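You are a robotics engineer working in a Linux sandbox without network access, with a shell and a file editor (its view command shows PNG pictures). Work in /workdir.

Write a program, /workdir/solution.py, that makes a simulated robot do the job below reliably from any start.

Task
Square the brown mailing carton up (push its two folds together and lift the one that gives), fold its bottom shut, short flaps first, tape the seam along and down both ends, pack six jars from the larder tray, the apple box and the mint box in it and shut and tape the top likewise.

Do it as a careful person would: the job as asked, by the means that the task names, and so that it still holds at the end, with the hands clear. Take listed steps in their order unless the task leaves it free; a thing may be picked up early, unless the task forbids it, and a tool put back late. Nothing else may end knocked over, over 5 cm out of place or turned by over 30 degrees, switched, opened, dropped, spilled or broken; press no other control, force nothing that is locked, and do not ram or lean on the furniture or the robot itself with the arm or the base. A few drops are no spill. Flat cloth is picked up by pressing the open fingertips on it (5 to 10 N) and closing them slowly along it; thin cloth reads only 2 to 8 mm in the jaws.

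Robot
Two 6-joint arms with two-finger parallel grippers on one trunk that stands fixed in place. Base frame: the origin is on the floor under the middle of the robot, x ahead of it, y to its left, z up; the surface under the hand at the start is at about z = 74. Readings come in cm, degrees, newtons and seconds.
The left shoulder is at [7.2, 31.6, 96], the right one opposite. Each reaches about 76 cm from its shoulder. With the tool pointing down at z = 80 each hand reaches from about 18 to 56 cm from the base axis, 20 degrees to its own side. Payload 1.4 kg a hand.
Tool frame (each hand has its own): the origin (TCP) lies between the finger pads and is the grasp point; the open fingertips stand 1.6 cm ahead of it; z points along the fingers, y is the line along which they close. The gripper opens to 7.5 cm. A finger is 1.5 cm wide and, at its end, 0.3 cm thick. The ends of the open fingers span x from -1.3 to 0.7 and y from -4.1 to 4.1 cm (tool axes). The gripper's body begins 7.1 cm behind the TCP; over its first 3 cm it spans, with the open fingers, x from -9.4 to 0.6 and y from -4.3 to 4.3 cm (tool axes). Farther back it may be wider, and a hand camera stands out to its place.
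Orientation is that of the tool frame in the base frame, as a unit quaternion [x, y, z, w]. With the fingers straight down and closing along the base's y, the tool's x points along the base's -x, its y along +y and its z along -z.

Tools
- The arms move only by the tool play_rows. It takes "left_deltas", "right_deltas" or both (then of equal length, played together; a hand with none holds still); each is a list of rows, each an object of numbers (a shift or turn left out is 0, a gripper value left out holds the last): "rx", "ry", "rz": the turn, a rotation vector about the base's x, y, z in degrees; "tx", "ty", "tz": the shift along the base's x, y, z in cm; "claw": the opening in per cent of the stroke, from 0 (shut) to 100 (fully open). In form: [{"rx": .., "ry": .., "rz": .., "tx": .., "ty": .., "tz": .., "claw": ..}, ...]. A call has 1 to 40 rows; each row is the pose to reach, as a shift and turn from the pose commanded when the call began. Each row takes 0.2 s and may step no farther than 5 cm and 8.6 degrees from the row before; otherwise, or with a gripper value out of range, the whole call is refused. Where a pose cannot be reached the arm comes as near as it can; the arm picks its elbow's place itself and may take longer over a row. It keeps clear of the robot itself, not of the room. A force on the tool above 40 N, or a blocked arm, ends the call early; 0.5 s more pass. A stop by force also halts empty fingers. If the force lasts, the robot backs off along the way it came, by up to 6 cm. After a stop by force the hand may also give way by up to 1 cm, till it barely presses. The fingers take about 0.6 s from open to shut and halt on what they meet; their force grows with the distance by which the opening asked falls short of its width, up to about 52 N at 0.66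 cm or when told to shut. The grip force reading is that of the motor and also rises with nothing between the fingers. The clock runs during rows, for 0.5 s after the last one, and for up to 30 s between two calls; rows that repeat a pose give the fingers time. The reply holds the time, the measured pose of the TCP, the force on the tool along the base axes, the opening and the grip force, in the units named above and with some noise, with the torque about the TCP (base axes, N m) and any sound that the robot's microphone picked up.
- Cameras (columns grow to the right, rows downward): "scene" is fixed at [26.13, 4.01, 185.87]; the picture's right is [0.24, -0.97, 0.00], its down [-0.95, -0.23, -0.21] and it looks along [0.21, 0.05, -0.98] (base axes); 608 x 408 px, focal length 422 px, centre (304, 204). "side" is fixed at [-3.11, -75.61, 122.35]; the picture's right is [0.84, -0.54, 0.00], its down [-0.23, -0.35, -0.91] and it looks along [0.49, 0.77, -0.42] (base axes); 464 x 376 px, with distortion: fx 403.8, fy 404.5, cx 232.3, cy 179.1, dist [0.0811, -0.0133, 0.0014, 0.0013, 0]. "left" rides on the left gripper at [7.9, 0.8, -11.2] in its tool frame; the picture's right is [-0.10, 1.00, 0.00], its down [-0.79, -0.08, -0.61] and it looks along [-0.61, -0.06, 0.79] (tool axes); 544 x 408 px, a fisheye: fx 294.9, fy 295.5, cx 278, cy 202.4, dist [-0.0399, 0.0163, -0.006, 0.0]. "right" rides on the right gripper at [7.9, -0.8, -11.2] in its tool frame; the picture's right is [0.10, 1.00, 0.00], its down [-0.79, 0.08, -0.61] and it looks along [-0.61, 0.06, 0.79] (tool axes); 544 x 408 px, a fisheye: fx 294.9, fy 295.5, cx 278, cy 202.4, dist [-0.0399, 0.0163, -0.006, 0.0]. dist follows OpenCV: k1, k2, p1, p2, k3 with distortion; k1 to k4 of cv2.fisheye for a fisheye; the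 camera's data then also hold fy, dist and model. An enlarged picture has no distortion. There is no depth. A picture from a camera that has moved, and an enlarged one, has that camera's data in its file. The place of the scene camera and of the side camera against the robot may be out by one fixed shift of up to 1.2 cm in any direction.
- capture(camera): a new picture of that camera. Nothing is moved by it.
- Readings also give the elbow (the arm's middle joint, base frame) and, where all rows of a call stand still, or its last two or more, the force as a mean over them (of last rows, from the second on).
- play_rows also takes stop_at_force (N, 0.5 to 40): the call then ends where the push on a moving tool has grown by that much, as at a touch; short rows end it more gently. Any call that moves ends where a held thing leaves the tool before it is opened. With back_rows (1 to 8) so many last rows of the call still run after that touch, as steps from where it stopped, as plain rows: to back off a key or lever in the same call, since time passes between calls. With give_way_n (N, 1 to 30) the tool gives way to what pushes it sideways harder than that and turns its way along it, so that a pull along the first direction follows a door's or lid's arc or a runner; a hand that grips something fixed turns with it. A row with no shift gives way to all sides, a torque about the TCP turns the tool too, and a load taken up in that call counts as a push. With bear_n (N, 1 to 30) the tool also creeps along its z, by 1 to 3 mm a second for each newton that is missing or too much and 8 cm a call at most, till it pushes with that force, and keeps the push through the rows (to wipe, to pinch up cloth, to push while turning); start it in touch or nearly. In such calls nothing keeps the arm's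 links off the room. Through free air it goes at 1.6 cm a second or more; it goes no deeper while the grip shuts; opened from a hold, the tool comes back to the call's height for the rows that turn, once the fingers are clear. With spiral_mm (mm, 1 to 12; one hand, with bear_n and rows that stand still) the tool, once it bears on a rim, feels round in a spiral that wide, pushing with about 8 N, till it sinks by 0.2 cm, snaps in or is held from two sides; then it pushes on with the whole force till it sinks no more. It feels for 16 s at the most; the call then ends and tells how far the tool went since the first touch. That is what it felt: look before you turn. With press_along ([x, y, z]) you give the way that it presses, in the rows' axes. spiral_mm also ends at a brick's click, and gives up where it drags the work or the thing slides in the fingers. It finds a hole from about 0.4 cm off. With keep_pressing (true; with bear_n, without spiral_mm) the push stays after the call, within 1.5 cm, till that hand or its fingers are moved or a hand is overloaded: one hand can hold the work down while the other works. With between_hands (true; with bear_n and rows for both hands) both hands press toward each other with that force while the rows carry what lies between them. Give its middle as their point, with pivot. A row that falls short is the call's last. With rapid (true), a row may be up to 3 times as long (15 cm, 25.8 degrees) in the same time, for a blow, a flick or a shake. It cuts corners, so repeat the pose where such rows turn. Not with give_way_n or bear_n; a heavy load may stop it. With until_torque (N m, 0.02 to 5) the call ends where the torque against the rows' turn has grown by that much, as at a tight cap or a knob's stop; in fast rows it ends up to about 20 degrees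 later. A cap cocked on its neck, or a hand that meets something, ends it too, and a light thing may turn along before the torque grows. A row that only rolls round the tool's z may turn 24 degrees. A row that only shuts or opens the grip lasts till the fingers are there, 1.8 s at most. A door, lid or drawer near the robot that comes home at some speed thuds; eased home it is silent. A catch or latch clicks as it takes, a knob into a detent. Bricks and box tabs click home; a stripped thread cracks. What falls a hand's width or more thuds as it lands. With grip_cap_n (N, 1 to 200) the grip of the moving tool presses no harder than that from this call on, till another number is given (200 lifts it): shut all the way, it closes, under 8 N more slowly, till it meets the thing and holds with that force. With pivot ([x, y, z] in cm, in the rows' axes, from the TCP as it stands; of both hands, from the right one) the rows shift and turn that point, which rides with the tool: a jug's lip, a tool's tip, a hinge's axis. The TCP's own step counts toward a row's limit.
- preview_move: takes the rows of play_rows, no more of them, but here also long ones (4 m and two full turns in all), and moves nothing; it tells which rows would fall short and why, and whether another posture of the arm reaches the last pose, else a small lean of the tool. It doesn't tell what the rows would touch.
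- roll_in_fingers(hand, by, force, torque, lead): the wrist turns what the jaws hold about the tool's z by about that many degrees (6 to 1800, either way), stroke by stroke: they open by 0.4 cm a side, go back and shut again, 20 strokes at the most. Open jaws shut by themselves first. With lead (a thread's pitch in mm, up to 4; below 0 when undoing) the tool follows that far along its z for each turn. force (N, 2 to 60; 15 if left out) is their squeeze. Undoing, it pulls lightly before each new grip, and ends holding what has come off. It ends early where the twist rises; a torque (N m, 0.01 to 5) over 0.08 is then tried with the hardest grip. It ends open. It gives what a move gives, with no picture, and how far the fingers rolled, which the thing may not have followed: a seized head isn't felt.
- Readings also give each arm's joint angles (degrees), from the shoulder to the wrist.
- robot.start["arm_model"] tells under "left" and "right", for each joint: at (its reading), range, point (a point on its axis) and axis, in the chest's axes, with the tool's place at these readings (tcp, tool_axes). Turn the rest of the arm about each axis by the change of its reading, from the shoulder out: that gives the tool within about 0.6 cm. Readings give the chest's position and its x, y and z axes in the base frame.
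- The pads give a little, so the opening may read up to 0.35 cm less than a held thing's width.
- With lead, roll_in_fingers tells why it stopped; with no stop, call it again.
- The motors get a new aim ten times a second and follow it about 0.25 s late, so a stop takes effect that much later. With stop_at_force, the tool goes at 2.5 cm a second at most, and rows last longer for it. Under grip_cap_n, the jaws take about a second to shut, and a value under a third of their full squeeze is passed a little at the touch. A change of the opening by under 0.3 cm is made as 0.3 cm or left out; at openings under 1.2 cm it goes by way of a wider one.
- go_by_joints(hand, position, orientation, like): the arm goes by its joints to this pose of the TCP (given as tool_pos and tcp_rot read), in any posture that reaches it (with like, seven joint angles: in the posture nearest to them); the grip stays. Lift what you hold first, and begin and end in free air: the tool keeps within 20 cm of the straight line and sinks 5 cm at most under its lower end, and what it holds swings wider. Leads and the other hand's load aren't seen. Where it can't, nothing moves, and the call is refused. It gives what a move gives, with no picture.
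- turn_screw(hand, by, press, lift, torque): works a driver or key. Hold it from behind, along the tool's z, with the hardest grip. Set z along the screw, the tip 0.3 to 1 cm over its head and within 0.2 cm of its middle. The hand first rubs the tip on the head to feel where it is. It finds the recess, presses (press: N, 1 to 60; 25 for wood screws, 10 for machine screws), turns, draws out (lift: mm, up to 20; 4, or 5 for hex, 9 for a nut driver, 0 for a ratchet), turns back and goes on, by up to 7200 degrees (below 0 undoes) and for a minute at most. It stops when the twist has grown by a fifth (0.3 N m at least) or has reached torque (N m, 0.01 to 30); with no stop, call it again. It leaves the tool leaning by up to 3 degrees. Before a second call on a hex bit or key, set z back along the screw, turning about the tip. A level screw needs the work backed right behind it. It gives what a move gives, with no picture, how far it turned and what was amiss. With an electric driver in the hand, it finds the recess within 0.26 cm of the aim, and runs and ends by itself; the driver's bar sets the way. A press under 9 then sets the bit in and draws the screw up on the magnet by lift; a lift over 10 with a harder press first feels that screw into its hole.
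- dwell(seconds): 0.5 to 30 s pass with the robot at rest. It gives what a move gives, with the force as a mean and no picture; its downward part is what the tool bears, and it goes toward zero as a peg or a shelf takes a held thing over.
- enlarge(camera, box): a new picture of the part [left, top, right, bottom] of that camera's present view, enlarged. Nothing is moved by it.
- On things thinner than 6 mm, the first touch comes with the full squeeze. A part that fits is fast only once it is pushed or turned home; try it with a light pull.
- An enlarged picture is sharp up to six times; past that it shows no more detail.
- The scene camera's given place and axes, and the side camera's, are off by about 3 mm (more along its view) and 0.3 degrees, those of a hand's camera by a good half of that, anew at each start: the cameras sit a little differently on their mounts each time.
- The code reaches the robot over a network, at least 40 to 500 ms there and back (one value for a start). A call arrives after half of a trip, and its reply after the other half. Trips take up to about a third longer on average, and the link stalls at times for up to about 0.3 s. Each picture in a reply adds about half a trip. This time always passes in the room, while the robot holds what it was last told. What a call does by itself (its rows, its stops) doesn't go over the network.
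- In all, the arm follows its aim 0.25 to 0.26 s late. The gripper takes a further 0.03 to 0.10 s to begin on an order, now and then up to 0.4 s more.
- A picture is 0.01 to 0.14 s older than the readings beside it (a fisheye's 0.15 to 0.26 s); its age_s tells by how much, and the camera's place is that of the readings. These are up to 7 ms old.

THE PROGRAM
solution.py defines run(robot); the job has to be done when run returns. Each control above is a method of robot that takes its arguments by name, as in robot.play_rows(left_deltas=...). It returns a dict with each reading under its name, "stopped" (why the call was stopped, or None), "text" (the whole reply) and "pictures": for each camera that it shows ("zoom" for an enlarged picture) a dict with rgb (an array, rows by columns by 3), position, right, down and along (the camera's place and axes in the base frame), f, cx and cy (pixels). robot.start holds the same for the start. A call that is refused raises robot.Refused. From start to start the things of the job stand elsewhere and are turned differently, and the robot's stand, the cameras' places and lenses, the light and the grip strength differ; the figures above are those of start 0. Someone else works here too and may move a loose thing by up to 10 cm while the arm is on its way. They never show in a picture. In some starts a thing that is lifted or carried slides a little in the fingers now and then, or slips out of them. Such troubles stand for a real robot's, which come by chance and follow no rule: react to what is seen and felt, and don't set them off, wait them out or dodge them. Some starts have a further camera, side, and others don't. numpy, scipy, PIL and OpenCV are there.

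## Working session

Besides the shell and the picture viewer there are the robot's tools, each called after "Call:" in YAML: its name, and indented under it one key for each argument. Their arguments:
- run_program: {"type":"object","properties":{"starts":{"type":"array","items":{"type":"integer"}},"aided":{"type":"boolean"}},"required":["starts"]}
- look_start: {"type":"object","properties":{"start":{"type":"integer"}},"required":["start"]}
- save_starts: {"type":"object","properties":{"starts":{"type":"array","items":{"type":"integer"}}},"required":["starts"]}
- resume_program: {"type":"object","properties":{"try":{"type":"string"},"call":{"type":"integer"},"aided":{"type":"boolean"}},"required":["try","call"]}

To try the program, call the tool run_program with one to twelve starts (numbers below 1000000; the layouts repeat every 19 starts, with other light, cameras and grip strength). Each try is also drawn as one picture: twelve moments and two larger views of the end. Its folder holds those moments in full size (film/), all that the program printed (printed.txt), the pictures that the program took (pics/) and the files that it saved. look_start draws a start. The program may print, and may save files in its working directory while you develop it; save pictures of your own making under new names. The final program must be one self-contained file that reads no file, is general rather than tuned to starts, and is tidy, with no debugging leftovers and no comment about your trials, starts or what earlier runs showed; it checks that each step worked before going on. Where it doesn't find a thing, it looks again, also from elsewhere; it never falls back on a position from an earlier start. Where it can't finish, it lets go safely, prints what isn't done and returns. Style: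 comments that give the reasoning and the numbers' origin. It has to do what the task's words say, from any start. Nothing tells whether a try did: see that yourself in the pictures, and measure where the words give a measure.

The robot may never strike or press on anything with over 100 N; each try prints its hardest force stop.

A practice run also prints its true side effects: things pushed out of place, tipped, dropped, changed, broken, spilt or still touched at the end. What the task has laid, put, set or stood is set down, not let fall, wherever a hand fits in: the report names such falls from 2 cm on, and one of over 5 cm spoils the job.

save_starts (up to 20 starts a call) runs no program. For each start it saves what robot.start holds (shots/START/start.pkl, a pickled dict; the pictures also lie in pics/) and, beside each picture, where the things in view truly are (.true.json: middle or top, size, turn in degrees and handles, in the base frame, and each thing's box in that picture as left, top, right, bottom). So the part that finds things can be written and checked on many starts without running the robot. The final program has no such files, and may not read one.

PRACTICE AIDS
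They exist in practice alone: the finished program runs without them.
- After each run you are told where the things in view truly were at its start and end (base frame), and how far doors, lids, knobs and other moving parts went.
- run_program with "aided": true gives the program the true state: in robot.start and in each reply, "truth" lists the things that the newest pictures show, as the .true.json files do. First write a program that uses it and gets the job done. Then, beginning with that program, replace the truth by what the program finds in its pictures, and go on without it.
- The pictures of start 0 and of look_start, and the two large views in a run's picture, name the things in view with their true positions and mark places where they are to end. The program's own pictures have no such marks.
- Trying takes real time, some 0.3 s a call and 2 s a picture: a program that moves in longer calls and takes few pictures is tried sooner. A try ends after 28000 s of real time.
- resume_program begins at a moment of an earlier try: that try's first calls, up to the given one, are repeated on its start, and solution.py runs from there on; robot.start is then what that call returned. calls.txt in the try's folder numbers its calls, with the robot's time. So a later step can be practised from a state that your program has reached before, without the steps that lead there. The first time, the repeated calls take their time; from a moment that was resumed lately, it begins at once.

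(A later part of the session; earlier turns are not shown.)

```bash
cd /workdir; cat src/i_job.py
```

```text
# ------------------------------------------------------------------- the job

class Job(Bench):
    def __init__(self, robot):
        Bench.__init__(self, robot)
        self.packed = {}      # each packed thing's pose in the carton's frame
        self.parking = None
        # Should the present step be broken off: other ways in which the carton may then be, and the flap that was in work.
        self.maybe, self.in_work = [], []

    # ---- planning

    def plan(self):
        """Chooses where the carton is squared, taped and packed, and where the gun waits meanwhile."""
        gun = self.things["tape gun"]
        gone = ("carton", "bench", gun.name)
        squaring, bottom, laying, top = squaring_work(), sealing_work(ON_FLAPS), laying_work(), sealing_work(ON_BOTTOM)

        def sealing_place(work, height, near):
            def margins(frame):
                if height == ON_BOTTOM:     # the packed carton has to leave the gun's own place free
                    yield gun.distance(placed(frame, work.shapes[0]))
                yield from self.margins(work.at(frame), gone)
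                yield self.corner_hold(frame, height, gone)[1]
            return best(places(np.arange(34, 49), np.arange(-14, 9), range(110, 139, 4), near), margins)

        self.standing, a = sealing_place(bottom, ON_FLAPS, place(42, -7, 126))
        self.upright, b = sealing_place(top, ON_BOTTOM, place(40, -2, 122))

        def lane_margins(flat):
            yield from self.margins(squaring.at(flat), gone)
            yield self.slant_for(tube(flat, 90), self.standing, gone)[1]

        def spot_margins(spot):
            yield from self.margins(laying.at(spot), gone)
            yield self.slant_for(laid_down(spot), self.upright, gone)[1]

        self.lane, c = best(places(np.arange(40, 53, 1.5), np.arange(-24, 9, 1.5), range(-15, 16, 5), self.flat), lane_margins)
        self.spot, d = best(places(np.arange(38, 53, 2), np.arange(-14, 5, 2), range(100, 126, 5), place(42, -6, 115)), spot_margins)
        works = [squaring.at(self.lane), bottom.at(self.standing), laying.at(self.spot), top.at(self.upright)]
        balls = np.vstack([b for w in works for b in w.shapes[:2] + [arm_and_hand(*hold) for hold in w.holds]])
        taken = Balls(balls[balls[:, 2] - balls[:, 3] < TABLE + 9])
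        grip, _ = self.handiest("right", gun, gun.grips())

        def parking_margins(pose):
            yield self.support(pose(np.array([HUB, ROLLER, (-1, 0, 0)]))) - 1
            for g in (TAPE_GRIP, grip):
                yield from self.reach("right", gun, g, pose)
            yield from self.margins(Work([], [gun.shape(pose)], []), ("bench", gun.name))
            yield taken.distance(gun.shape(pose))

        self.parking, e = best(places(np.arange(16, 55, 2), np.arange(-66, -10, 2), range(-180, 180, 10),
                                      place(35, -46, 60, TABLE + GUN_Z)), parking_margins)
        self.note("margins", a, b, c, d, e)
        if min(a, b, c, d, e) < -0.5:
            raise Failed("there is no room on the bench to work in")

    def slant_for(self, carton, goal, ignore=("carton", "bench")):
        """The slant at which the left hand can best raise the carton, and its margin."""
        return best(SLANTS, lambda s: self.margins(raising_work(carton, goal, s), ignore))

    def corner_hold(self, frame, height, ignore=("carton", "bench")):
        """The left hand's hold that keeps farthest from the gun on its way round the near end, and its margin."""
        guns = [frame @ gun_at(height, *s) for s in ((8, 1.2, 25), *ROUND_CORNER, (12.55, -5, 50), (12.55, -5, 36))]
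        swept = Balls(np.vstack([b for g in guns for b in (
            placed(g, Gun.balls), placed(g @ TAPE_GRIP, hand_shape(2.2)), arm_shape("right", g @ TAPE_GRIP))]))

        def margins(hold):
            yield swept.distance(arm_shape("left", hold)) - 1.8     # the handle's end sways by that much
            yield swept.distance(placed(hold, hand_shape(0.0))) - 0.5
            yield from self.margins(Work([("left", hold, 0)], [], []), ignore)

        return best([frame @ hold for hold in corner_holds(height)], margins)

    # ---- keeping track of the carton

    def see_carton(self, others=(), flaps=(), skews=()):
        """Fits the carton, or one of the other ways in which it may be, to a new picture; tells how far it has moved."""
        rig, before = self.rig, self.carton

        def look(guesses, half, reach, turn, share=0.05):
            view = rig.close_up(guesses[0].middle, half)
            edges = EdgeMap(view, silhouette(view, np.vstack([arm.shape(arm.at) for arm in rig.arms.values()]), 0.5))
            fits = [fit_carton(edges, guess, reach, turn, flaps, skews) for guess in guesses]
            # A lying carton's outline finds up to 6 cm more of edge on a standing one than that does itself.
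            fit = max(fits, key=lambda f: f.score + 6 * (f is fits[0]))
            self.note("fit", view, fit)
            return fit.carton if fit.share > share else None

        if any(arm.push.any() for arm in rig.arms.values()):
            found = look([before], 24, 4, 12.5) or before      # with a hand pressing on it, it cannot have gone far
        else:
            found = look([before, *others], 24, 12, 25) or look([before, *others], 40, 24, 90, 0.09)
            if found is not None and np.linalg.norm(found.middle - before.middle) > 5:
                found = look([found], 24, 4, 12.5)
        if found is None:
            raise Failed("cannot make out the carton")
        self.things["carton"] = found
        for name, pose in self.packed.items():
            self.things[name].pose = self.carton.pose @ pose
        return change(before.pose, found.pose)

    def hover(self, claw, **poses):
        """Brings the hands to poses in the carton's frame, following the carton if it is moved meanwhile."""
        for _ in range(4):
            for side, pose in poses.items():
                self.rig.travel(side, self.carton.pose @ pose, claw[side] if isinstance(claw, dict) else claw)
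            if self.see_carton() < 2:
                return
        raise Failed("the carton does not keep still")

    def slide(self, goal, holds, slack=1.0):
        """Drags the carton to where the goal is, under shut fingertips whose holds on its top are given in its frame."""
        rig, up = self.rig, self.carton.pose.R[2]

        def off():
            return max(np.linalg.norm(self.carton.middle - goal.middle) / 1.3, self.carton.pose.gap(goal.pose)[1] / 3.5) / slack

        for arm in rig.arms.values():
            arm.contact = TIP
        for _ in range(4):
            if off() < 1:
                return
            self.hover(0, **{s: hold.shifted(3 * up) for s, hold in holds.items()})
            before = self.carton
            rig.move(**{s: before.pose @ hold.shifted(0.8 * up) for s, hold in holds.items()}, step=1)
            rise = rig.feel({s: before.pose @ hold for s, hold in holds.items()})
            start, end = ({s: c.pose @ hold.shifted(rise.get(s, -0.5) * up) for s, hold in holds.items()} for c in (before, goal))
            # Pressed with 3 N, the carton and the joints' friction take some 4 N a hand to move.
            pull = {s: 4 * unit(end[s].p - start[s].p) * min(1, start[s].gap(end[s])[0] / 2) - 3 * EZ for s in SIDES}
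            rig.move(**start, push=-3 * EZ, rows=2)
            rig.move(**end, push=pull, step=1.2, turn=3)
            rig.move(**end, push=-3 * EZ)
            rig.move(**{s: p.shifted(4 * EZ) for s, p in end.items()}, push=0)
            self.things["carton"] = goal
            self.see_carton([before])
        if off() > 2.3:
            raise Failed("the carton cannot be slid to its place")

    # ---- squaring

    @property
    def flat(self):
        """The frame of the carton as it lies flat, or lay before its walls were raised."""
        return self.carton.pose @ tube(Pose(), 90 + self.carton.skew).pose.inv()

    def on_flat(self, **poses):
        """From the flat carton's frame to that of the carton."""
        return {side: self.carton.pose.inv() @ self.flat @ pose for side, pose in poses.items()}

    def raise_walls(self):
        """Pushes the folds together and lifts the right one, whose short wall lies underneath and so can swing up.
        Tells by how much the right hand felt the bench to be higher than thought."""
        rig, left, right, begin = self.rig, self.rig.left, self.rig.right, 90 + self.carton.skew
        rise = dict(left=0, right=0)

        def hands(angle, apart=0.0, up=0.0):
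            return dict(left=self.flat @ left_stop(apart, rise["left"] + up), right=self.flat @ right_lift(angle, apart, rise["right"] + up))

        def press(angle, force, **how):
            poses = hands(angle)
            way = unit(poses["left"](LEFT_STOP) - poses["right"](RIGHT_LIFT))
            rig.move(**poses, push=dict(left=-force * way, right=force * way), rows=3, **how)
            return np.linalg.norm(left.at(LEFT_STOP) - right.at(RIGHT_LIFT))

        for force in (13, 18, 24):
            if begin < 12:
                self.slide(tube(self.lane, begin), self.on_flat(left=drag("left"), right=drag("right")))
            left.contact, right.contact = LEFT_STOP, RIGHT_LIFT
            self.hover(dict(left=0, right=100), **self.on_flat(left=left_stop(1.2, 3.5), right=right_lift(begin, 1.2, 3.5)))
            rig.move(**hands(begin, 1.2, 0.6), step=1.5)
            if begin >= 12:
                break
            touch = hands(FLAT, 1.2)
            rise.update(rig.feel(dict(left=touch["left"], right=touch["right"].shifted(-0.75 * EZ))))
            rig.move(**hands(FLAT, 1.2), push=0)
            rig.move(**hands(FLAT), step=0.4)
            span = press(FLAT, 6, step=0.5, hold=1)
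            press(10, 6, step=0.5)
            press(10, force, step=0.5, hold=1)
            press(16, force - 2, step=0.8)
            # At 28 degrees the folds are 1.1 cm nearer to each other; a carton that only tilts keeps its length.
            shrunk = span - press(28, force - 5, step=0.8)
            self.note("shrunk", rise, span, shrunk)
            if shrunk > 0.6:
                break
            press(FLAT, 3, step=0.8)
            rig.move(**hands(FLAT, 1.2), push=0)
            rig.move(**hands(FLAT, 1.2, 3.5))
            rise.update(left=0, right=0)
            self.see_carton()
        else:
            raise Failed("the carton's folds do not give")
        for angle, force in ((max(begin, 38), 6), (max(begin, 50), 4), (max(begin, 70), 3), (90, 2)):
            press(angle, force, step=0.8)
        self.things["carton"] = tube(self.flat, 90)
        self.see_carton()
        return rise["right"]

    def square(self):
        rig = self.rig
        if self.carton.skew > -12:
            return
        self.maybe = [tube(self.lane, angle) for angle in (FLAT, 45, 90)]
        rise = self.raise_walls()

        # The creases spring back by some 43 degrees, so the walls are folded that far past square and held a while.
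        def astride(angle, **how):
            return self.flat @ right_straddle(angle, **how).shifted(rise * EZ)

        axes = self.flat.R
        rig.move(right=[astride(90, lean=29, drop=1.0), astride(92)], step=0.8, turn=4)
        rig.move(right=astride(92), push=axes @ vec(0, 2, -7), rows=3)
        rig.move(left=rig.left.aim.shifted(axes @ vec(0, 3, 3)), push=0)
        rig.travel("left", READY["left"])
        rig.move(right=[astride(a) for a in np.arange(96, 133, 4)], push=axes @ vec(0, 1, -6), step=1)
        rig.call("dwell", seconds=8)
        rig.move(right=[astride(115)] + [astride(a).shifted(axes @ vec(0, -1, 1)) for a in (100, 85)], push=0, step=0.8)
        rig.move(right=rig.right.aim.shifted(axes @ vec(-3, -4, 4)))
        rig.travel("right", READY["right"])
        self.see_carton(self.maybe[:2], skews=range(-60, 31, 2))
        if self.carton.skew <= -12:
            raise Failed("the carton does not stay square")

    def stand(self, goal):
        """Takes the lying carton by the upper one of the flaps that face the robot and stands it up, these flaps on top.
        A standing one is moved by the same flap."""
        rig, arm, height = self.rig, self.rig.left, self.carton.height

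        def there():
            return not self.carton.lying and change(self.carton.pose, goal) < 5

        if there():
            return
        arm.contact = TIP
        slant, _ = self.slant_for(self.carton, goal)
        hold = flap_hold(height, slant, 18 * self.carton.lying)
        self.hover(100, left=hold.shifted(-5 * hold.R[:, 2]))
        before, grip = self.carton, self.carton.pose @ hold
        path = raising(before, goal, slant)
        self.maybe = [before, before.changed(goal), before.changed(tip_at(
            vec(*goal.p[:2], TABLE + HALF_WIDE + CARD / 2), goal.R @ rot(EX, -90), vec(0, 0, height - DEEP / 2)))]
        rig.move(left=grip, step=1.5)
        rig.move(left=grip, claw=0, hold=4, grip_cap_n=20)
        if not 0.1 < arm.gap < 1:
            raise Failed("cannot get hold of the carton's flap")
        arm.carry(jaws=arm.gap)
        rig.move(left=path, step=1.5, turn=5)
        end = goal @ flap_hold(height, slant, 0)
        rig.move(left=end, step=0.5, turn=3)
        arm.carry()
        self.things["carton"] = before.changed(goal)
        rig.move(left=end, claw=50, hold=2, grip_cap_n=200)
        rig.move(left=end.shifted(-5 * end.R[:, 2]))
        rig.travel("left", READY["left"])
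        self.see_carton(self.maybe[::2], skews=range(-8, 9, 2) if height == ON_FLAPS else ())
        if not there():
            raise Failed("the carton does not stand where it should")

    # ---- folding

    def fold_short(self, flap):
        """Folds a short flap past level, after which it rests at about 60 degrees."""
        rig, height, out = self.rig, self.carton.height, FACING[flap]
        rig.right.contact = vec(-2, 0, 0)
        for _ in range(3):
            begin = max(self.carton.angles[flap], 0)
            if begin > 40:
                return
            self.in_work = [flap]
            self.hover(0, right=short_fold(flap, height, begin).shifted(2.5 * EZ))
            frame = self.carton.pose
            rig.move(right=frame @ short_fold(flap, height, begin).shifted(0.6 * EZ))
            rows = [(frame @ short_fold(flap, height, a), 0,
                     -frame.R @ (np.interp(a, [0, 30, 90], [1.5, 3.2, 4]) * EZ + np.interp(a, [0, 30, 90], [0.5, 0.9, 0]) * out))
                    for a in np.linspace(begin, 105, 19)]
            rig.play(dict(right=rows + rows[-1:] * 8))
            back = [short_fold(flap, height, a) for a in (85, 65)] + [short_fold(flap, height, 60).shifted(4.5 * EZ)]
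            rig.move(right=[frame @ p for p in back], push=0, step=1.5)
            self.carton.angles[flap] = 60
            self.see_carton(flaps=[flap])
        if self.carton.angles[flap] <= 40:
            raise Failed("a short flap does not fold")
< truncated lines 286-287 >
... angles):
        """The left hand's rows for a long flap. The jaws only follow changes of 0.3 cm or more."""
        rows, gap = [], STROKE * self.rig.left.claw / 100
        for angle in angles:
            pose, wanted = fork(flap, self.carton.height, angle)
            rows.append((self.carton.pose @ pose, claw_for(gap), -np.interp(angle, [10, 25, 50, 65], [6, 5.1, 5.1, 6]) * EZ))
            gap = wanted if abs(wanted - gap) > 0.33 else gap
        return rows + [(rows[-1][0], claw_for(gap), rows[-1][2])] * 2

    def start_long(self, flap):
        """Sets the left hand astride a long flap and folds it a little over half way."""
        rig, arm, height = self.rig, self.rig.left, self.carton.height
        self.in_work = [flap]
        wide, opening = fork(flap, height, 0, 4.5 - fork(flap, height, 0)[1])
        self.hover(claw_for(opening), left=wide.shifted(5.6 * EZ))
        rig.move(left=self.carton.pose @ wide.shifted(0.7 * EZ), step=1.2)
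        pose, opening = fork(flap, height, 0)
        outer = np.sign(FACING[flap] @ pose.R[:, 1])
        arm.contact = vec(0.5, 1.5 * outer, 0)
        rig.move(left=self.carton.pose @ pose, claw=claw_for(opening), push=-4 * EZ, rows=3, hold=1)
        arm.contact = vec(0.5, outer, 0.5)
        rig.play(dict(left=self.fork_rows(flap, np.linspace(0, 52, 12))))
        self.carton.angles[flap] = 52
        self.see_carton(flaps=[flap])
        if self.carton.angles[flap] < 25:
            raise Failed("a long flap does not fold")

    def fold_first(self):
        """A long flap jams on a short one that is not level, so the right hand bars both till the first lies over them."""
        rig, height = self.rig, self.carton.height
        rig.right.contact = vec(-5, 0, -1.55)
        rig.move(right=self.carton.pose @ bar(height, 5.5), claw=0)
        rig.move(right=self.carton.pose @ bar(height, -0.5), push=-5 * EZ, step=0.8)
        self.carton.angles[:2] = 95, 95
        self.start_long(FIRST)
        rises = (-0.5, -0.5, 0.5, 3, 5.5, 6, 6, 6, 6, 6, 6)
        rig.play(dict(left=self.fork_rows(FIRST, (52, 55, 57, 58, 62, 68, 75, 82, 90)),
                      right=[(self.carton.pose @ bar(height, r), 0, -5 * EZ * (r < 0)) for r in rises]))

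    def fold(self):
        """Shuts the four flaps, the short ones first, and leaves the left hand holding the long ones down."""
        rig, left, right, height = self.rig, self.rig.left, self.rig.right, self.carton.height
        if min(self.carton.angles[FIRST:]) > 36:
            return self.press_long()
        above_pin = Pose((-3, 0, height + 8), down(-90, 24))
        if self.carton.angles[FIRST] > 36:
            self.start_long(FIRST)
            rig.play(dict(left=self.fork_rows(FIRST, np.linspace(52, 90, 9))))
            rig.travel("right", self.carton.pose @ above_pin, 0)
        else:
            self.fold_short(FAR)
            self.fold_short(NEAR)
            self.hover(0, right=bar(height, 5.5))
            self.fold_first()
            rig.move(right=self.carton.pose @ above_pin)
        self.carton.angles[:3] = 90, 90, 90
        self.see_carton()

        # Pinning that flap with 14 N also holds the carton against the push on the second.
        right.contact = TIP_EDGE
        rig.move(right=self.carton.pose @ pin(height).shifted(1.5 * EZ), step=2)
        rig.move(right=self.carton.pose @ pin(height), push=-14 * EZ, step=0.5)
        self.check_level(right, "first")
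        rig.move(left=left.aim.shifted(self.carton.pose.R @ vec(1, 0, 2.5)), push=0, step=1)
        rig.move(left=left.aim.shifted(self.carton.pose.R @ vec(9, 0, 4)))
        self.start_long(SECOND)
        rig.play(dict(left=self.fork_rows(SECOND, np.linspace(52, 90, 9))))
        left.contact = TIP_EDGE
        rig.move(left=left.aim, push=-20 * EZ, rows=3)
        rig.move(right=self.carton.pose @ pin(height).shifted(4 * EZ), push=0, step=1.2)
        self.carton.angles[SECOND] = 90
        right.contact = TIP
        self.check_level(left, "second")

    def check_level(self, arm, which):
        """A hand that presses a flap shut has to end at the height of the lid."""
        self.note("level", which, arm.at(arm.contact)[2] - arm.aim(arm.contact)[2])
        if arm.at(arm.contact)[2] - arm.aim(arm.contact)[2] > 1.5:
            raise Failed("the %s long flap does not shut" % which)

    def press_long(self):
        """Both long flaps, which rest about half shut, are pressed level by the left hand's two fingertips."""
        rig, height = self.rig, self.carton.height
        pose, gap = fork(SECOND, height, 90, 1.5)
        rig.left.contact = TIP_EDGE
        self.hover(claw_for(gap), left=pose.shifted(7.5 * EZ))
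        rig.move(left=self.carton.pose @ pose, push=-7 * EZ, step=0.8)
        rig.move(left=rig.left.aim, push=-20 * EZ, rows=3)
        self.carton.angles = [90] * 4
        self.check_level(rig.left, "second")

    # ---- taping

    def fetch_gun(self, gun):
        """Brings the gun to the carton's far end, hanging as it should."""
        for _ in range(3):
            if self.take("right", gun, [TAPE_GRIP]) is None:
                raise Failed("the tape gun is out of reach")
            self.hover(0, right=gun_at(self.carton.height, *GUN_START) @ TAPE_GRIP)
            if gun_sits_right(self.rig.look("right"), self.rig.right.at @ TAPE_GRIP.inv()):
                return
            self.put("right", self.parking)
        raise Failed("the tape gun keeps sliding in the fingers")

    def lay_strip(self):
        """One strip, with the left hand on the shut flaps and the gun in the right."""
        rig = self.rig
        strip = Strip(rig, self.carton)
        whole = strip.begin()
        if whole:
            # The tape now holds the flaps; the left hand makes way and holds the carton by its corner.
            corner, _ = self.corner_hold(self.carton.pose, self.carton.height)
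            rig.move(left=rig.left.aim.shifted(2.5 * EZ), push=0, step=1)
            rig.move(left=corner.shifted(2 * EZ), claw=0)
            rig.move(left=corner, step=0.7)
            rig.move(left=corner, push=-15 * EZ, rows=3)
            whole = strip.end()
        self.note("strip", whole, strip.harder)
        self.carton.taped = whole
        strip.let_up()
        rig.move(left=rig.left.aim.shifted(2.5 * EZ), push=0, step=1)
        rig.move(left=rig.left.aim.shifted(4 * EZ - 3 * rig.left.aim.R[:, 2]), step=1.5)
        rig.travel("left", READY["left"])
        strip.leave()
        rig.right.contact = rig.left.contact = TIP

    def tape(self):
        gun = self.things["tape gun"]
        if not self.carton.taped:
            if not self.rig.left.push.any():
                if self.handiest("right", gun, [TAPE_GRIP])[1] < 0.8:
                    self.bring(gun, self.parking)
                self.fold()
            self.fetch_gun(gun)
            self.lay_strip()
            self.put("right", self.parking)
        self.bring(gun, self.parking)
        self.see_carton([self.carton.released()])
        if not self.carton.taped:
            raise Failed("the tape does not hold the flaps from end to end")

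    # ---- turning over

    def lay_down(self):
        """A fingertip on each end wall, to one side of the carton's weight: lifted, it swings onto its side by itself."""
        rig = self.rig
        # Where it was taped, the right hand cannot get round its far end.
        self.slide(self.carton.changed(self.spot @ BEFORE_PINCH), {s: lid_drag(s) for s in SIDES}, 2.2)
        for side in SIDES:
            rig.arms[side].contact = PINCH_TIPS[side]
        self.hover(0, **{s: beside_pinch(s, Pose(PINCH)) for s in SIDES})
        self.maybe = [self.carton, laid_down(self.spot), Carton(self.spot @ Pose((0, -10, 0)), ON_BOTTOM)]

        def hands(*axes, apart=0.0):
            return {s: [pinch(s, axis, apart) for axis in axes] for s in SIDES}

        def squeeze(axis):
            return {s: -7 * hand_sign(s) * axis.R[:, 0] for s in SIDES}

        first = self.carton.pose @ Pose(PINCH)
        rig.move(**hands(first, apart=1.5))
        rig.move(**hands(first), step=0.6)
        rig.move(**hands(first), push=squeeze(first), rows=4, hold=1)
        rig.move(**hands(first.shifted((PINCH_CLEAR - PINCH[2]) * EZ)), step=1)
        # If it hangs short of level, the flaps' edge lands first: the hands go forward as they sink, so that it need not slide.
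        high, *sinking, last = (self.spot @ Pose((0, y, z)) for y, z in ((3, PINCH_CLEAR), (3, 15.5), (-1, 12.8), (0, PINCH_LYING - 0.2)))
        rig.move(**hands(high), push=squeeze(high), step=1.2, turn=3, hold=3)
        rig.move(**hands(*sinking, last), step=0.8)
        rig.move(**hands(last, apart=0.3), push=0, rows=3)
        rig.move(**hands(last, apart=2))
        rig.move(**{s: beside_pinch(s, last) for s in SIDES})
        self.things["carton"] = laid_down(self.spot)
        for side in SIDES:
            rig.arms[side].contact = TIP
            rig.travel(side, READY[side])
        self.see_carton(self.maybe[::2])

    def turn_over(self):
        if self.carton.height == ON_FLAPS:
            self.lay_down()
        if self.carton.height == ON_FLAPS:
            raise Failed("the carton does not turn over")
        self.stand(self.upright)

    # ---- packing

    def pack(self, side, names, slot):
        """Packs one of the named things: one that has been begun with, else the nearest that is handy."""
        rig, arm = self.rig, self.rig.arms[side]
        choice = sorted((self.things[n] for n in names if n not in self.packed), key=lambda t: (t.home is None, t.centre[0]))
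        thing, tall = choice[0], choice[0].tall
        grips = [top_grip(yaw, slot.lean) for yaw in (sorted(range(-180, 180, 15), key=abs) if isinstance(thing, Jar) else (0, 180))]
        if thing.home is None:
            thing = next((t for t in choice if self.handiest(side, t, grips)[1] > 0.8), thing)
        other = SIDES[side == "left"]
        rig.travel(other, READY[other])
        grip = self.fetch(side, thing, grips)
        hold = slot_pose(slot, tall) @ top_grip(0, slot.lean)
        self.see_carton()
        # The way in: half way to the middle and 1.5 cm over the flaps' edges, tilted if the arm needs it; then over its place.
        over = self.carton.pose @ hold.shifted(vec(-slot.x / 2, -slot.y / 2, ON_BOTTOM + HINGE_TO_EDGE + 1.5 - FLOOR))
        entry = eased(side, over, over(0, 0, tall))
        rig.travel(side, entry)
        # Should it land on a rim, it is tried a little to the middle, to the empty end, and to either side.
        for shift in ((0, 0), -0.6 * unit((slot.x, slot.y)), (-0.7, 0), (-0.3, 0.7), (-0.3, -0.7), (0.6, 0)):
            frame = self.carton.pose
            way_down = frame @ hold.shifted(vec(slot.dx + shift[0], slot.dy + shift[1], 0))
            above = way_down.shifted(7.8 * EZ)
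            above = eased(side, above, above(0, 0, tall), 3)
            rig.move(**{side: above}, step=2, turn=5, hold=1)
            if arm.adrift:
                arm.catch_up()
            if self.lower(side, way_down):
                break
            self.note("blocked", frame.inv()(arm.at.p) - hold.p)
            rig.move(**{side: arm.aim.shifted(1.5 * EZ)})
            self.see_carton()
        else:
            raise Failed("the %s does not go into the carton" % thing.name)
        hold = frame @ hold
        rig.move(**{side: Pose((*hold.p[:2], arm.aim.p[2]), hold.R)}, step=0.7)
        self.let_go(side, hold @ grip.inv(), 0.5)
        rig.move(**{side: [above, entry]}, step=2.5)
        found = self.search(thing, rig.look(side), thing.centre, 5)
        self.note("packed", thing.name, found and frame.inv()(found.p) - frame.inv()(thing.pose.p))
        self.packed[thing.name] = frame.inv() @ thing.pose

    def close_top(self):
        for name in self.packed:
            del self.things[name]
        self.packed = {}
        self.fold()

    def return_gun(self):
        gun = self.things["tape gun"]
        self.bring(gun, gun.home)
        self.clear_view(READY)
        self.refind(gun)
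        if change(gun.pose, gun.home) > 3.5:
            raise Failed("the tape gun is not back in its place")

    # ---- the whole

    def steps(self):
        jars = ["jar %d" % k for k in range(1, 7)]
        return [("look the bench over", self.survey), ("find room to work in", self.plan),
                ("move the tape gun aside", lambda: self.bring(self.things["tape gun"], self.parking)),
                ("square the carton up", self.square), ("stand it bottom up", lambda: self.stand(self.standing)),
                ("fold the bottom shut", self.fold), ("tape the bottom", self.tape), ("turn the carton over", self.turn_over),
                *[("pack jar %d" % (k + 1), functools.partial(self.pack, "left", jars, SLOTS[k])) for k in range(6)],
                *[("pack the " + name, functools.partial(self.pack, "right", [name], slot)) for name, slot in zip(BOXES, SLOTS[6:])],
                ("fold the top shut", self.close_top), ("tape the top", self.tape), ("put the tape gun back", self.return_gun)]

    def recover(self):
        """Takes both hands clear and looks how things stand."""
        for side in reversed(SIDES):
            self.withdraw(side)
        if self.parking is None:
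            return
        if not self.carton.taped:
            self.things["carton"] = self.carton.released()
        unsquared = self.carton.lying and self.carton.height == ON_FLAPS
        self.see_carton(self.maybe, self.in_work, range(-88, 31, 4) if unsquared else ())
        for thing in self.loose():
            if thing.fallen:
                self.refind(thing)

    def persist(self, step, tries=5):
        """Does a step. Each one starts from how things stand, so after a mishap it is simply begun again."""
        for attempt in range(tries):
            try:
                if attempt:
                    self.recover()
                step()
                self.maybe, self.in_work = [], []
                return
            except Failed as mishap:
                self.note("MISHAP", mishap)
                if attempt == tries - 1:
                    raise

    def give_up(self):
        """Lets go of everything, and puts the gun back if that can still be done."""
        with contextlib.suppress(Failed):
            self.persist(self.recover, 1)
        gun = self.things.get("tape gun")
        if gun and gun.home:
            with contextlib.suppress(Failed):
                self.persist(self.return_gun, 2)
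        for side in SIDES:
            with contextlib.suppress(Failed):
                self.withdraw(side)


def run(robot):
    job = Job(robot)
    steps = job.steps()
    for k, (name, step) in enumerate(steps):
        try:
            job.persist(step)
        except Failed as reason:
            job.give_up()
            print("Not done: %s (%s)." % (", ".join(name for name, _ in steps[k:]), reason))
            return
    print("Done: the carton is packed and taped.")
```

```bash
cd /workdir; cat src/b_robot.py; cat src/g_strip.py
```

```text
# -------------------------------------------------------------------- motion

class ArmModel:
    """Where a tool truly is at given joint readings.

    Its 14 numbers: six joint offsets, the shift and the tilt of the arm's foot, and the shift of the camera on its mount.
    """
    USUAL = np.r_[0, 0.4, np.zeros(8), -0.9, np.zeros(3)]
    SPREAD = np.r_[0.4, 0.4, 0.5, 2.5, 2.0, 2.5, 1.5, 1.5, 0.4, 0.3, 0.3, 0.18, 0.18, 0.18]
    SOFT = vec(0.19, 0.19, 0.22, 5.4, 5.6, 6.0)         # degrees that a motor lags its aim for each N m
    GIVE = vec(0.04, 0.025, 0.07, 0.34, 0.51, 0.5)      # degrees that a joint yields behind its motor for each N m
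    WEIGHTS = (11.8, 9.8, 6.9, 8.8)                     # N: upper arm, forearm, wrist, hand

    def __init__(self, side, numbers=None):
        self.side = side
        self.numbers = self.USUAL.copy() if numbers is None else numbers
        foot, tilt = vec(6, 30 * hand_sign(side), 92), from_rotvec([*self.numbers[9:11], 0])
        self.foot = Pose(foot - tilt @ foot + self.numbers[6:9], tilt)
        self.mount = Pose(self.numbers[11:14])

    def torques(self, q, forces=()):
        """Joint torques (N m) of the arm's own weight, and of outside forces given as (point on the tool, force)."""
        shoulder, elbow, pitch, centre, tool = arm_frames(self.side, q)
        s = hand_sign(self.side)
        across = level(90 - s * q[0])
        origins = np.array([vec(6, 30 * s, 0), shoulder, elbow, pitch, centre, centre])
        axes = np.array([-s * EZ, across, across, across, s * np.cross(unit(centre - pitch), across), -s * tool.R[:, 2]])

        def of(point, force):
            return np.sum(np.cross(point - origins, force) * axes, 1) / 100

        middles = [(shoulder + elbow) / 2, (elbow + pitch) / 2, (pitch + centre) / 2, centre + 7 * tool.R[:, 2]]
        own = sum(of(p, -w * EZ) * (np.arange(6) <= k + 1) for k, (p, w) in enumerate(zip(middles, self.WEIGHTS)))
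        return own, sum((of(tool(p), f) for p, f in forces), np.zeros(6))

    def true_pose(self, q, read, lag=0.0):
        """The motors' lag behind their aim tells the outside torques, and so how far the joints yield to them."""
        bent = q + self.numbers[:6] + self.GIVE * (self.torques(q)[0] - lag / self.SOFT)
        return self.foot @ arm_frames(self.side, bent)[-1] @ arm_frames(self.side, q)[-1].inv() @ read

    def joints_for(self, pose, forces=()):
        """The motors' aim that brings the tool to a true pose against outside forces."""
        q = solve_arm(self.side, self.foot.inv() @ pose)[0]
        own, outside = self.torques(q, forces)
        return q - self.numbers[:6] - self.GIVE * (own + outside) - self.SOFT * outside


class Arm:
    """One arm: aim and at are true poses, told and read are the same in the motors' terms.

    It bears a load (point on the tool, weight) and pushes with a force at its contact point.
    """

    def __init__(self, side, reply):
        self.side, self.model, self.told = side, ArmModel(side), None
        self.contact, self.push, self.adrift = TIP, np.zeros(3), False
        self.carry()
        self.take(reply)
        self.aim, self.claw = self.at, 100.0

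    def carry(self, balls=np.zeros((0, 4)), point=np.zeros(3), weight=0.0, jaws=0.0):
        self.held, self.load, self.jaws = balls, (point, weight), jaws

    def lost_load(self):
        """Fingers that lose their load close further, or halt with no force."""
        return self.jaws > 0 and (self.gap < 0.8 * self.jaws - 0.1 or self.grip < 3)

    def shape(self, pose=None, claw=None):
        """The arm, the hand and what it holds as balls."""
        pose = pose or self.aim
        claw = 100 * self.gap / STROKE if self.jaws else self.claw if claw is None else claw
        return np.vstack([arm_and_hand(self.side, pose, claw), placed(pose, self.held)])

    def take(self, reply):
        s = self.side
        self.q = np.delete(np.array(reply[s + "_joint angles"], float), 2)
        self.read = Pose(reply[s + "_tool_pos"], Rotation.from_quat(reply[s + "_tcp_rot"]).as_matrix())
        self.told = self.told or self.read
        self.lag = solve_arm(s, self.told)[0] - solve_arm(s, self.read)[0]
        self.at = self.model.true_pose(self.q, self.read, self.lag)
        self.force = np.array(reply[s + "_ft_force"], float)
        self.gap = float(reply[s + "_finger_gap"])
        self.grip = float(reply[s + "_finger_force"])

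    def catch_up(self):
        """A stop leaves the motors' aim unknown by some millimetres; in free air they lag it only by the load."""
        self.lag = -self.model.SOFT * self.model.torques(self.q, [(self.load[0], -self.load[1] * EZ)])[1]
        self.told = arm_frames(self.side, solve_arm(self.side, self.read)[0] + self.lag)[-1]
        self.at, self.adrift = self.model.true_pose(self.q, self.read, self.lag), False

    def refit(self, model):
        """Takes up a new model; the arm stays where it is."""
        self.model = model
        self.aim = self.at = model.true_pose(self.q, self.read, self.lag)

    def joints_for(self, pose, push):
        return self.model.joints_for(pose, [(self.load[0], -self.load[1] * EZ), (self.contact, -push)])

    def command(self, pose, push):
        return arm_frames(self.side, np.clip(self.joints_for(pose, push), LIMITS[:, 0] + 0.5, LIMITS[:, 1] - 0.5))[-1]

    def room(self, pose, push=np.zeros(3)):
        """Degrees to the nearest joint limit at this true pose."""
        q = self.joints_for(pose, push)
        return min(solve_arm(self.side, self.model.foot.inv() @ pose)[1], np.min(q - LIMITS[:, 0]), np.min(LIMITS[:, 1] - q))


class Rig:
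    """The robot, driven by true poses in the scene camera's frame."""

    def __init__(self, robot):
        self.robot = robot
        self.arms = {s: Arm(s, robot.start) for s in SIDES}
        self.left, self.right = self.arms["left"], self.arms["right"]
        self.obstacles = {"bench": Block(Pose((50, 0, TABLE - 20)), (200, 300, 40)),
                          "stand": Block(Pose((0, 0, 80)), (32, 86, 8))}
        self.scene_drop, self.wood, self.heard = 0.0, {}, ""
        self.scene = View(robot.start["pictures"]["scene"])

    def call(self, name, **args):
        try:
            reply = getattr(self.robot, name)(**args)
        except self.robot.Refused as refusal:
            for arm in self.arms.values():
                arm.told, arm.aim, arm.adrift = arm.read, arm.at, True
            raise Failed("a call was refused: %s" % refusal)
        if "left_tool_pos" in reply:
            for arm in self.arms.values():
                if reply["stopped"]:
                    arm.told, arm.adrift = None, True
                arm.take(reply)
        self.heard += " ".join(re.findall(r"heard:(.*)", reply.get("text", "")))
        return reply

    def play(self, tracks, **options):
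        """Plays equally long lists of (pose, claw, push), one a hand; tells whether they ended at a touch that was asked for.

        A flap that slides between the fingers is reported as a lost thing too; the rows then go on.
        """
        sides = list(tracks)
        todo = list(zip(*tracks.values()))
        if any(self.arms[s].room(tracks[s][-1][0]) < -25 for s in sides):
            raise Failed("the work is out of reach")
        while todo:
            # Any stop takes the push off both hands, so the idle one is told its place again.
            for side, arm in self.arms.items():
                if side not in sides and arm.push.any() and arm.told is arm.read:
                    sides, todo = sides + [side], [e + ((arm.aim, arm.claw, arm.push),) for e in todo]
            last, rows = [self.arms[s].told for s in sides], []
            for i, entries in enumerate(todo):
                told = [self.arms[s].command(pose, push) for s, (pose, _, push) in zip(sides, entries)]
                # Pushes and loads lengthen the motors' steps: split those that pass a row's limits.
                n = math.ceil(max(max(d / 4.9, a / 8.5, 0.01) for d, a in (p.gap(t) for p, t in zip(last, told))))
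                if rows and len(rows) + n > 40:
                    break
                rows += [([p.toward(t, (k + 1) / n) for p, t in zip(last, told)], i) for k in range(n)]
                last = told
            args, done = dict(options), rows[-1][1]
            for k, side in enumerate(sides):
                arm = self.arms[side]
                deltas = [np.r_[t[k].p - arm.told.p, rotvec(t[k].R @ arm.told.R.T), todo[i][k][1]] for t, i in rows]
                args[side + "_deltas"] = [dict(zip(("tx", "ty", "tz", "rx", "ry", "rz", "claw"), map(float, d))) for d in deltas]
                arm.told, (arm.aim, arm.claw, arm.push) = last[k], todo[done][k]
            stopped = self.call("play_rows", **args)["stopped"]
            lost = [side for side, arm in self.arms.items() if arm.lost_load()]
            if stopped and "left the tool" in stopped and not lost:
                row = re.search(r"row (\d+)", stopped)
                done = rows[min(int(row.group(1)), len(rows)) - 1][1] if row else 0
                todo = todo[done + 1:] or (todo[-1:] if len(todo) > 1 else [])
            elif stopped or lost:
                pressing = any(arm.push.any() for arm in self.arms.values())
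                for arm in self.arms.values():
                    arm.aim, arm.push = arm.at, np.zeros(3)
                if lost:
                    self.arms[lost[0]].carry()
                    raise Failed("a thing slipped out of the %s hand" % lost[0])
                if pressing or "stop_at_force" not in options:
                    raise Failed("an arm ran into something")
                return True
            else:
                todo = todo[done + 1:]
        return False

    def move(self, left=None, right=None, claw=None, push=None, step=3.0, turn=7.0, rows=1, hold=0, **options):
        """Straight moves through a pose or a list of poses; two hands pass their n-th poses together.

        claw and push are one value or one for each side; a push grows over the first leg.
        """
        goals = {s: g if isinstance(g, list) else [g] for s, g in zip(SIDES, (left, right)) if g is not None}
        legs = max(len(g) for g in goals.values())
        claws, pushes = ({s: v.get(s) if isinstance(v, dict) else v for s in goals} for v in (claw, push))
        tracks = {s: [] for s in goals}
        last = {s: self.arms[s].aim for s in goals}
        for k in range(legs):
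            nxt = {s: g[min(k, len(g) - 1)] for s, g in goals.items()}
            gaps = [last[s].gap(nxt[s]) for s in goals]
            n = max(rows, math.ceil(max(max(d / step, a / turn) for d, a in gaps)))
            for s in goals:
                arm = self.arms[s]
                c = arm.claw if claws[s] is None else claws[s]
                f = arm.push if pushes[s] is None else pushes[s] * np.ones(3)
                tracks[s] += [(last[s].toward(nxt[s], t), c, f + (arm.push - f) * (1 - t) * (k == 0))
                              for t in np.arange(1, n + 1) / n]
            last = nxt
        for track in tracks.values():
            track += track[-1:] * hold
        return self.play(tracks, **options)

    def clearance(self, side, pose, claw=None, ignore=()):
        """How far an arm at this pose would be from the nearest thing, the other arm included."""
        balls = self.arms[side].shape(pose, claw)
        other = Balls(self.arms["right" if side == "left" else "left"].shape())
        return min(o.distance(balls) for name, o in [*self.obstacles.items(), ("arm", other)] if name not in ignore)

    def travel(self, side, goal, claw=None, margin=2.5):
        """Brings a hand to a pose through free air, rising or drawing back at either end as far as is needed."""
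        arm = self.arms[side]
        start, claw = arm.aim, arm.claw if claw is None else claw
        if start is goal and claw == arm.claw and not arm.adrift:
            return
        wide = max(claw, arm.claw)
        ends = [(p, self.clearance(side, p, wide)) for p in (start, goal)]

        def ways_out(p):
            raised = [eased(side, p.shifted(h * EZ)) for h in (4, 9, 15, 22)]
            return [p] + [r for r in raised + [p.shifted(-d * p.R[:, 2]) for d in (5, 10)] if solve_arm(side, r)[1] > 2]

        @functools.lru_cache(None)
        def spare(a, b):
            # Near its ends a path cannot keep more distance than the ends themselves do.
            return min(self.clearance(side, p, wide) + 0.2 - min(margin, *(c + 0.2 * p.gap(e)[0] for e, c in ends))
                       for p in glide(side, a, b))

        high = eased(side, Pose((30, 38 * hand_sign(side), 104), down(0, 20)))
        routes = [[start, *[p for p in vias if p not in (None, start, goal)], goal]
                  for vias in itertools.product(ways_out(start), (None, high), ways_out(goal))]
        routes.sort(key=lambda r: sum(a.gap(b)[0] for a, b in zip(r, r[1:])))
        route = next((r for r in routes if all(spare(a, b) >= 0 for a, b in zip(r, r[1:]))), None)
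        if route is None:
            route = max(routes, key=lambda r: min(spare(a, b) for a, b in zip(r, r[1:])))
            if min(spare(a, b) for a, b in zip(route, route[1:])) < 0.5 - margin:
                raise Failed("the %s arm has no free way" % side)
        path = [p for a, b in zip(route, route[1:]) for p in glide(side, a, b)]
        self.play({side: [(p, claw, np.zeros(3)) for p in path + path[-1:]]})
        if arm.adrift:
            arm.catch_up()

    def feel(self, poses, way=-EZ, most=1.5):
        """Feels for a surface that the hands should meet at these poses; tells how much sooner each one met it."""
        found = {}
        for depth in np.arange(0.2, most, 0.3):
            self.move(**{s: p.shifted(depth * way) for s, p in poses.items() if s not in found}, step=0.5)
            for side, pose in poses.items():
                arm = self.arms[side]
                if side not in found and -arm.force @ way > 6:    # friction alone reads up to 4 N
                    found[side] = (pose(arm.contact) - arm.at(arm.contact)) @ way
            if len(found) == len(poses):
                break
        return found

    def _placed(self, camera, picture):
        view = View(picture)
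        view.wood = self.wood.get(camera)
        if camera in SIDES:
            arm = self.arms[camera]
            view.pose = arm.at @ arm.model.mount @ arm.read.inv() @ view.pose
        elif camera == "scene":
            view.pose = view.pose.shifted(-self.scene_drop * EZ)
        return view

    def look(self, camera="scene"):
        return self._placed(camera, self.call("capture", camera=camera)["pictures"][camera])

    def zoom(self, camera, box):
        reply = self.call("enlarge", camera=camera, box=[int(round(b)) for b in box])
        return self._placed(camera, reply["pictures"]["zoom"])

    def close_up(self, point, half):
        """An enlarged scene picture that shows at least half cm round the point."""
        size = vec(*self.scene.rgb.shape[1::-1])
        reach = half * self.scene.f[0] / ((point - self.scene.pose.p) @ self.scene.pose.R[:, 2])
        reach = size * min(reach / size[1], 0.5)
        middle = np.clip(self.scene.pixel(point), reach, size - reach)
        return self.zoom("scene", [*(middle - reach), *(middle + reach)])


# -------------------------------------------------------------------- taping

GUN_START = (-19, -2, -15)


class Strip:
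    """One strip of tape: up the far end, along the seam and down the near end, where tilting the gun back cuts it.

    The tape takes from 3 N on, and is heard coming off the roll. A push would make the roller jump at the corners,
    so it is lifted round them.
    """
    END = HALF_LONG + CARD / 2 + ROLLER_RADIUS

    def __init__(self, rig, carton):
        self.rig, self.frame, self.height = rig, carton.pose, carton.height
        self.stop, self.fix, self.harder = (*GUN_START, 0, 0), np.zeros(3), 1.0
        rig.right.contact, rig.right.held, rig.heard = TAPE_GRIP.inv()(ROLLER), placed(TAPE_GRIP.inv(), Gun.balls), ""

    def miss(self):
        """From the roller to where it should be."""
        arm = self.rig.right
        return vec(self.stop[0], 0, self.stop[1] + self.height + 0.25) - self.frame.inv()(arm.at(arm.contact))

    def go(self, *stops, step=0.8):
        """Each stop: the roller's x and height over the lid, the gun's pitch, and the push along x and z. Tells what was heard."""
        rows, before = [], len(self.rig.heard)
        for goal in stops:
            change = np.abs(np.subtract(goal, self.stop))
            n = math.ceil(max(math.hypot(*change[:2]) / step, change[2] / 4, change[3:].max() / 2, 0.1))
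            for x, z, pitch, along, up in np.linspace(self.stop, goal, n + 1)[1:]:
                gun = self.frame @ gun_at(self.height, x, z, pitch).shifted(self.fix)
                rows.append((gun @ TAPE_GRIP, 0, self.harder * self.frame.R @ vec(along, 0, up)))
            self.stop = goal
        self.rig.play(dict(right=rows + rows[-1:]))
        Bench.note(self, "roller", self.stop[:2], self.miss())
        return self.rig.heard[before:]

    def settle(self, keep):
        """Friction leaves the roller, 18 cm from the fingers, up to a centimetre off: aim that much further."""
        for _ in range(3):
            if np.abs(self.miss()).max() < 0.45:
                break
            self.fix += 0.8 * self.miss()
            self.go(self.stop)
        self.fix *= keep

    def lay(self, *stops):
        """Rolls on under pressure; where no tape comes off, goes over it again harder. Tells whether the strip goes on."""
        back, before = self.stop, len(self.rig.heard)
        for _ in range(3):
            self.go(*stops)
            if "snap" in self.rig.heard or np.abs(self.miss()).max() > 2:
                break
            if "rip" in self.rig.heard[before:]:
                return True
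            self.harder += 0.2
            self.go(back)
        return False

    def begin(self):
        end = self.END
        self.go((-end - 1, -5, -10, 0, 0), step=1.5)
        self.settle(EY)
        if not self.lay((-end, -5, -10, 6.5, 0), (-end, -3.4, -7.5, 6.5, 0.7)):
            return False
        self.go((-end, -0.9, -3, 6.5, 0.7))
        self.go((-12.7, -0.7, -3, 0.5, 0), (-12.7, 1, -1, 0.5, 0), (-11.8, 1.7, 0, 0, 0), (-10.2, 1.7, 0, 0, 0))
        self.settle(EX + EY)
        self.go((-10.2, 1.2, 0, 0, -8))
        self.fix[0] = 0
        return self.lay((-3, 1.2, 5, 0.5, -8))

    def end(self):
        end = self.END
        if not (self.lay((4, 1.2, 12, 0.5, -8)) and self.lay((8, 1.2, 25, 0.5, -8), (10.1, 1.2, 36, 0.3, -7.5))):
            return False
        # On the lid the roller reads 0.35 cm low; any more or less is an error of height that holds for the corner too.
        self.frame = self.frame.shifted(np.clip(0.35 - self.miss()[2], -0.7, 0.7) * EZ)
        self.go(*[(*stop, 0, 0) for stop in ROUND_CORNER])
        self.settle(EY + EZ)
        self.harder = 1.0
        self.go((end, -1.3, 50, -6, 0))
        self.fix[2] = 0
        if not self.lay((end, -3.4, 52, -6, -0.5)):
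            return False
        # The blade meets the tape at a pitch of 35 to 45 degrees.
        return any("snap" in self.go((end, -5.1, pitch, -5.5, 0)) for pitch in (53, 44, 36, 28))

    def let_up(self):
        """Takes the roller off the carton, wherever the strip has ended."""
        x, z, pitch = self.stop[:3]
        if z < 0:
            self.go((math.copysign(13.2, x), z, pitch, 0, 0), (math.copysign(16, x), z, min(pitch, 30), 0, 0))
        else:
            self.go((x, z + 0.5, pitch, 0, 0), (x, z + 6, min(pitch, 30), 0, 0))

    def leave(self):
        self.go((self.stop[0], 6, self.stop[2], 0, 0), (-6, 8, 0, 0, 0), step=2)
```

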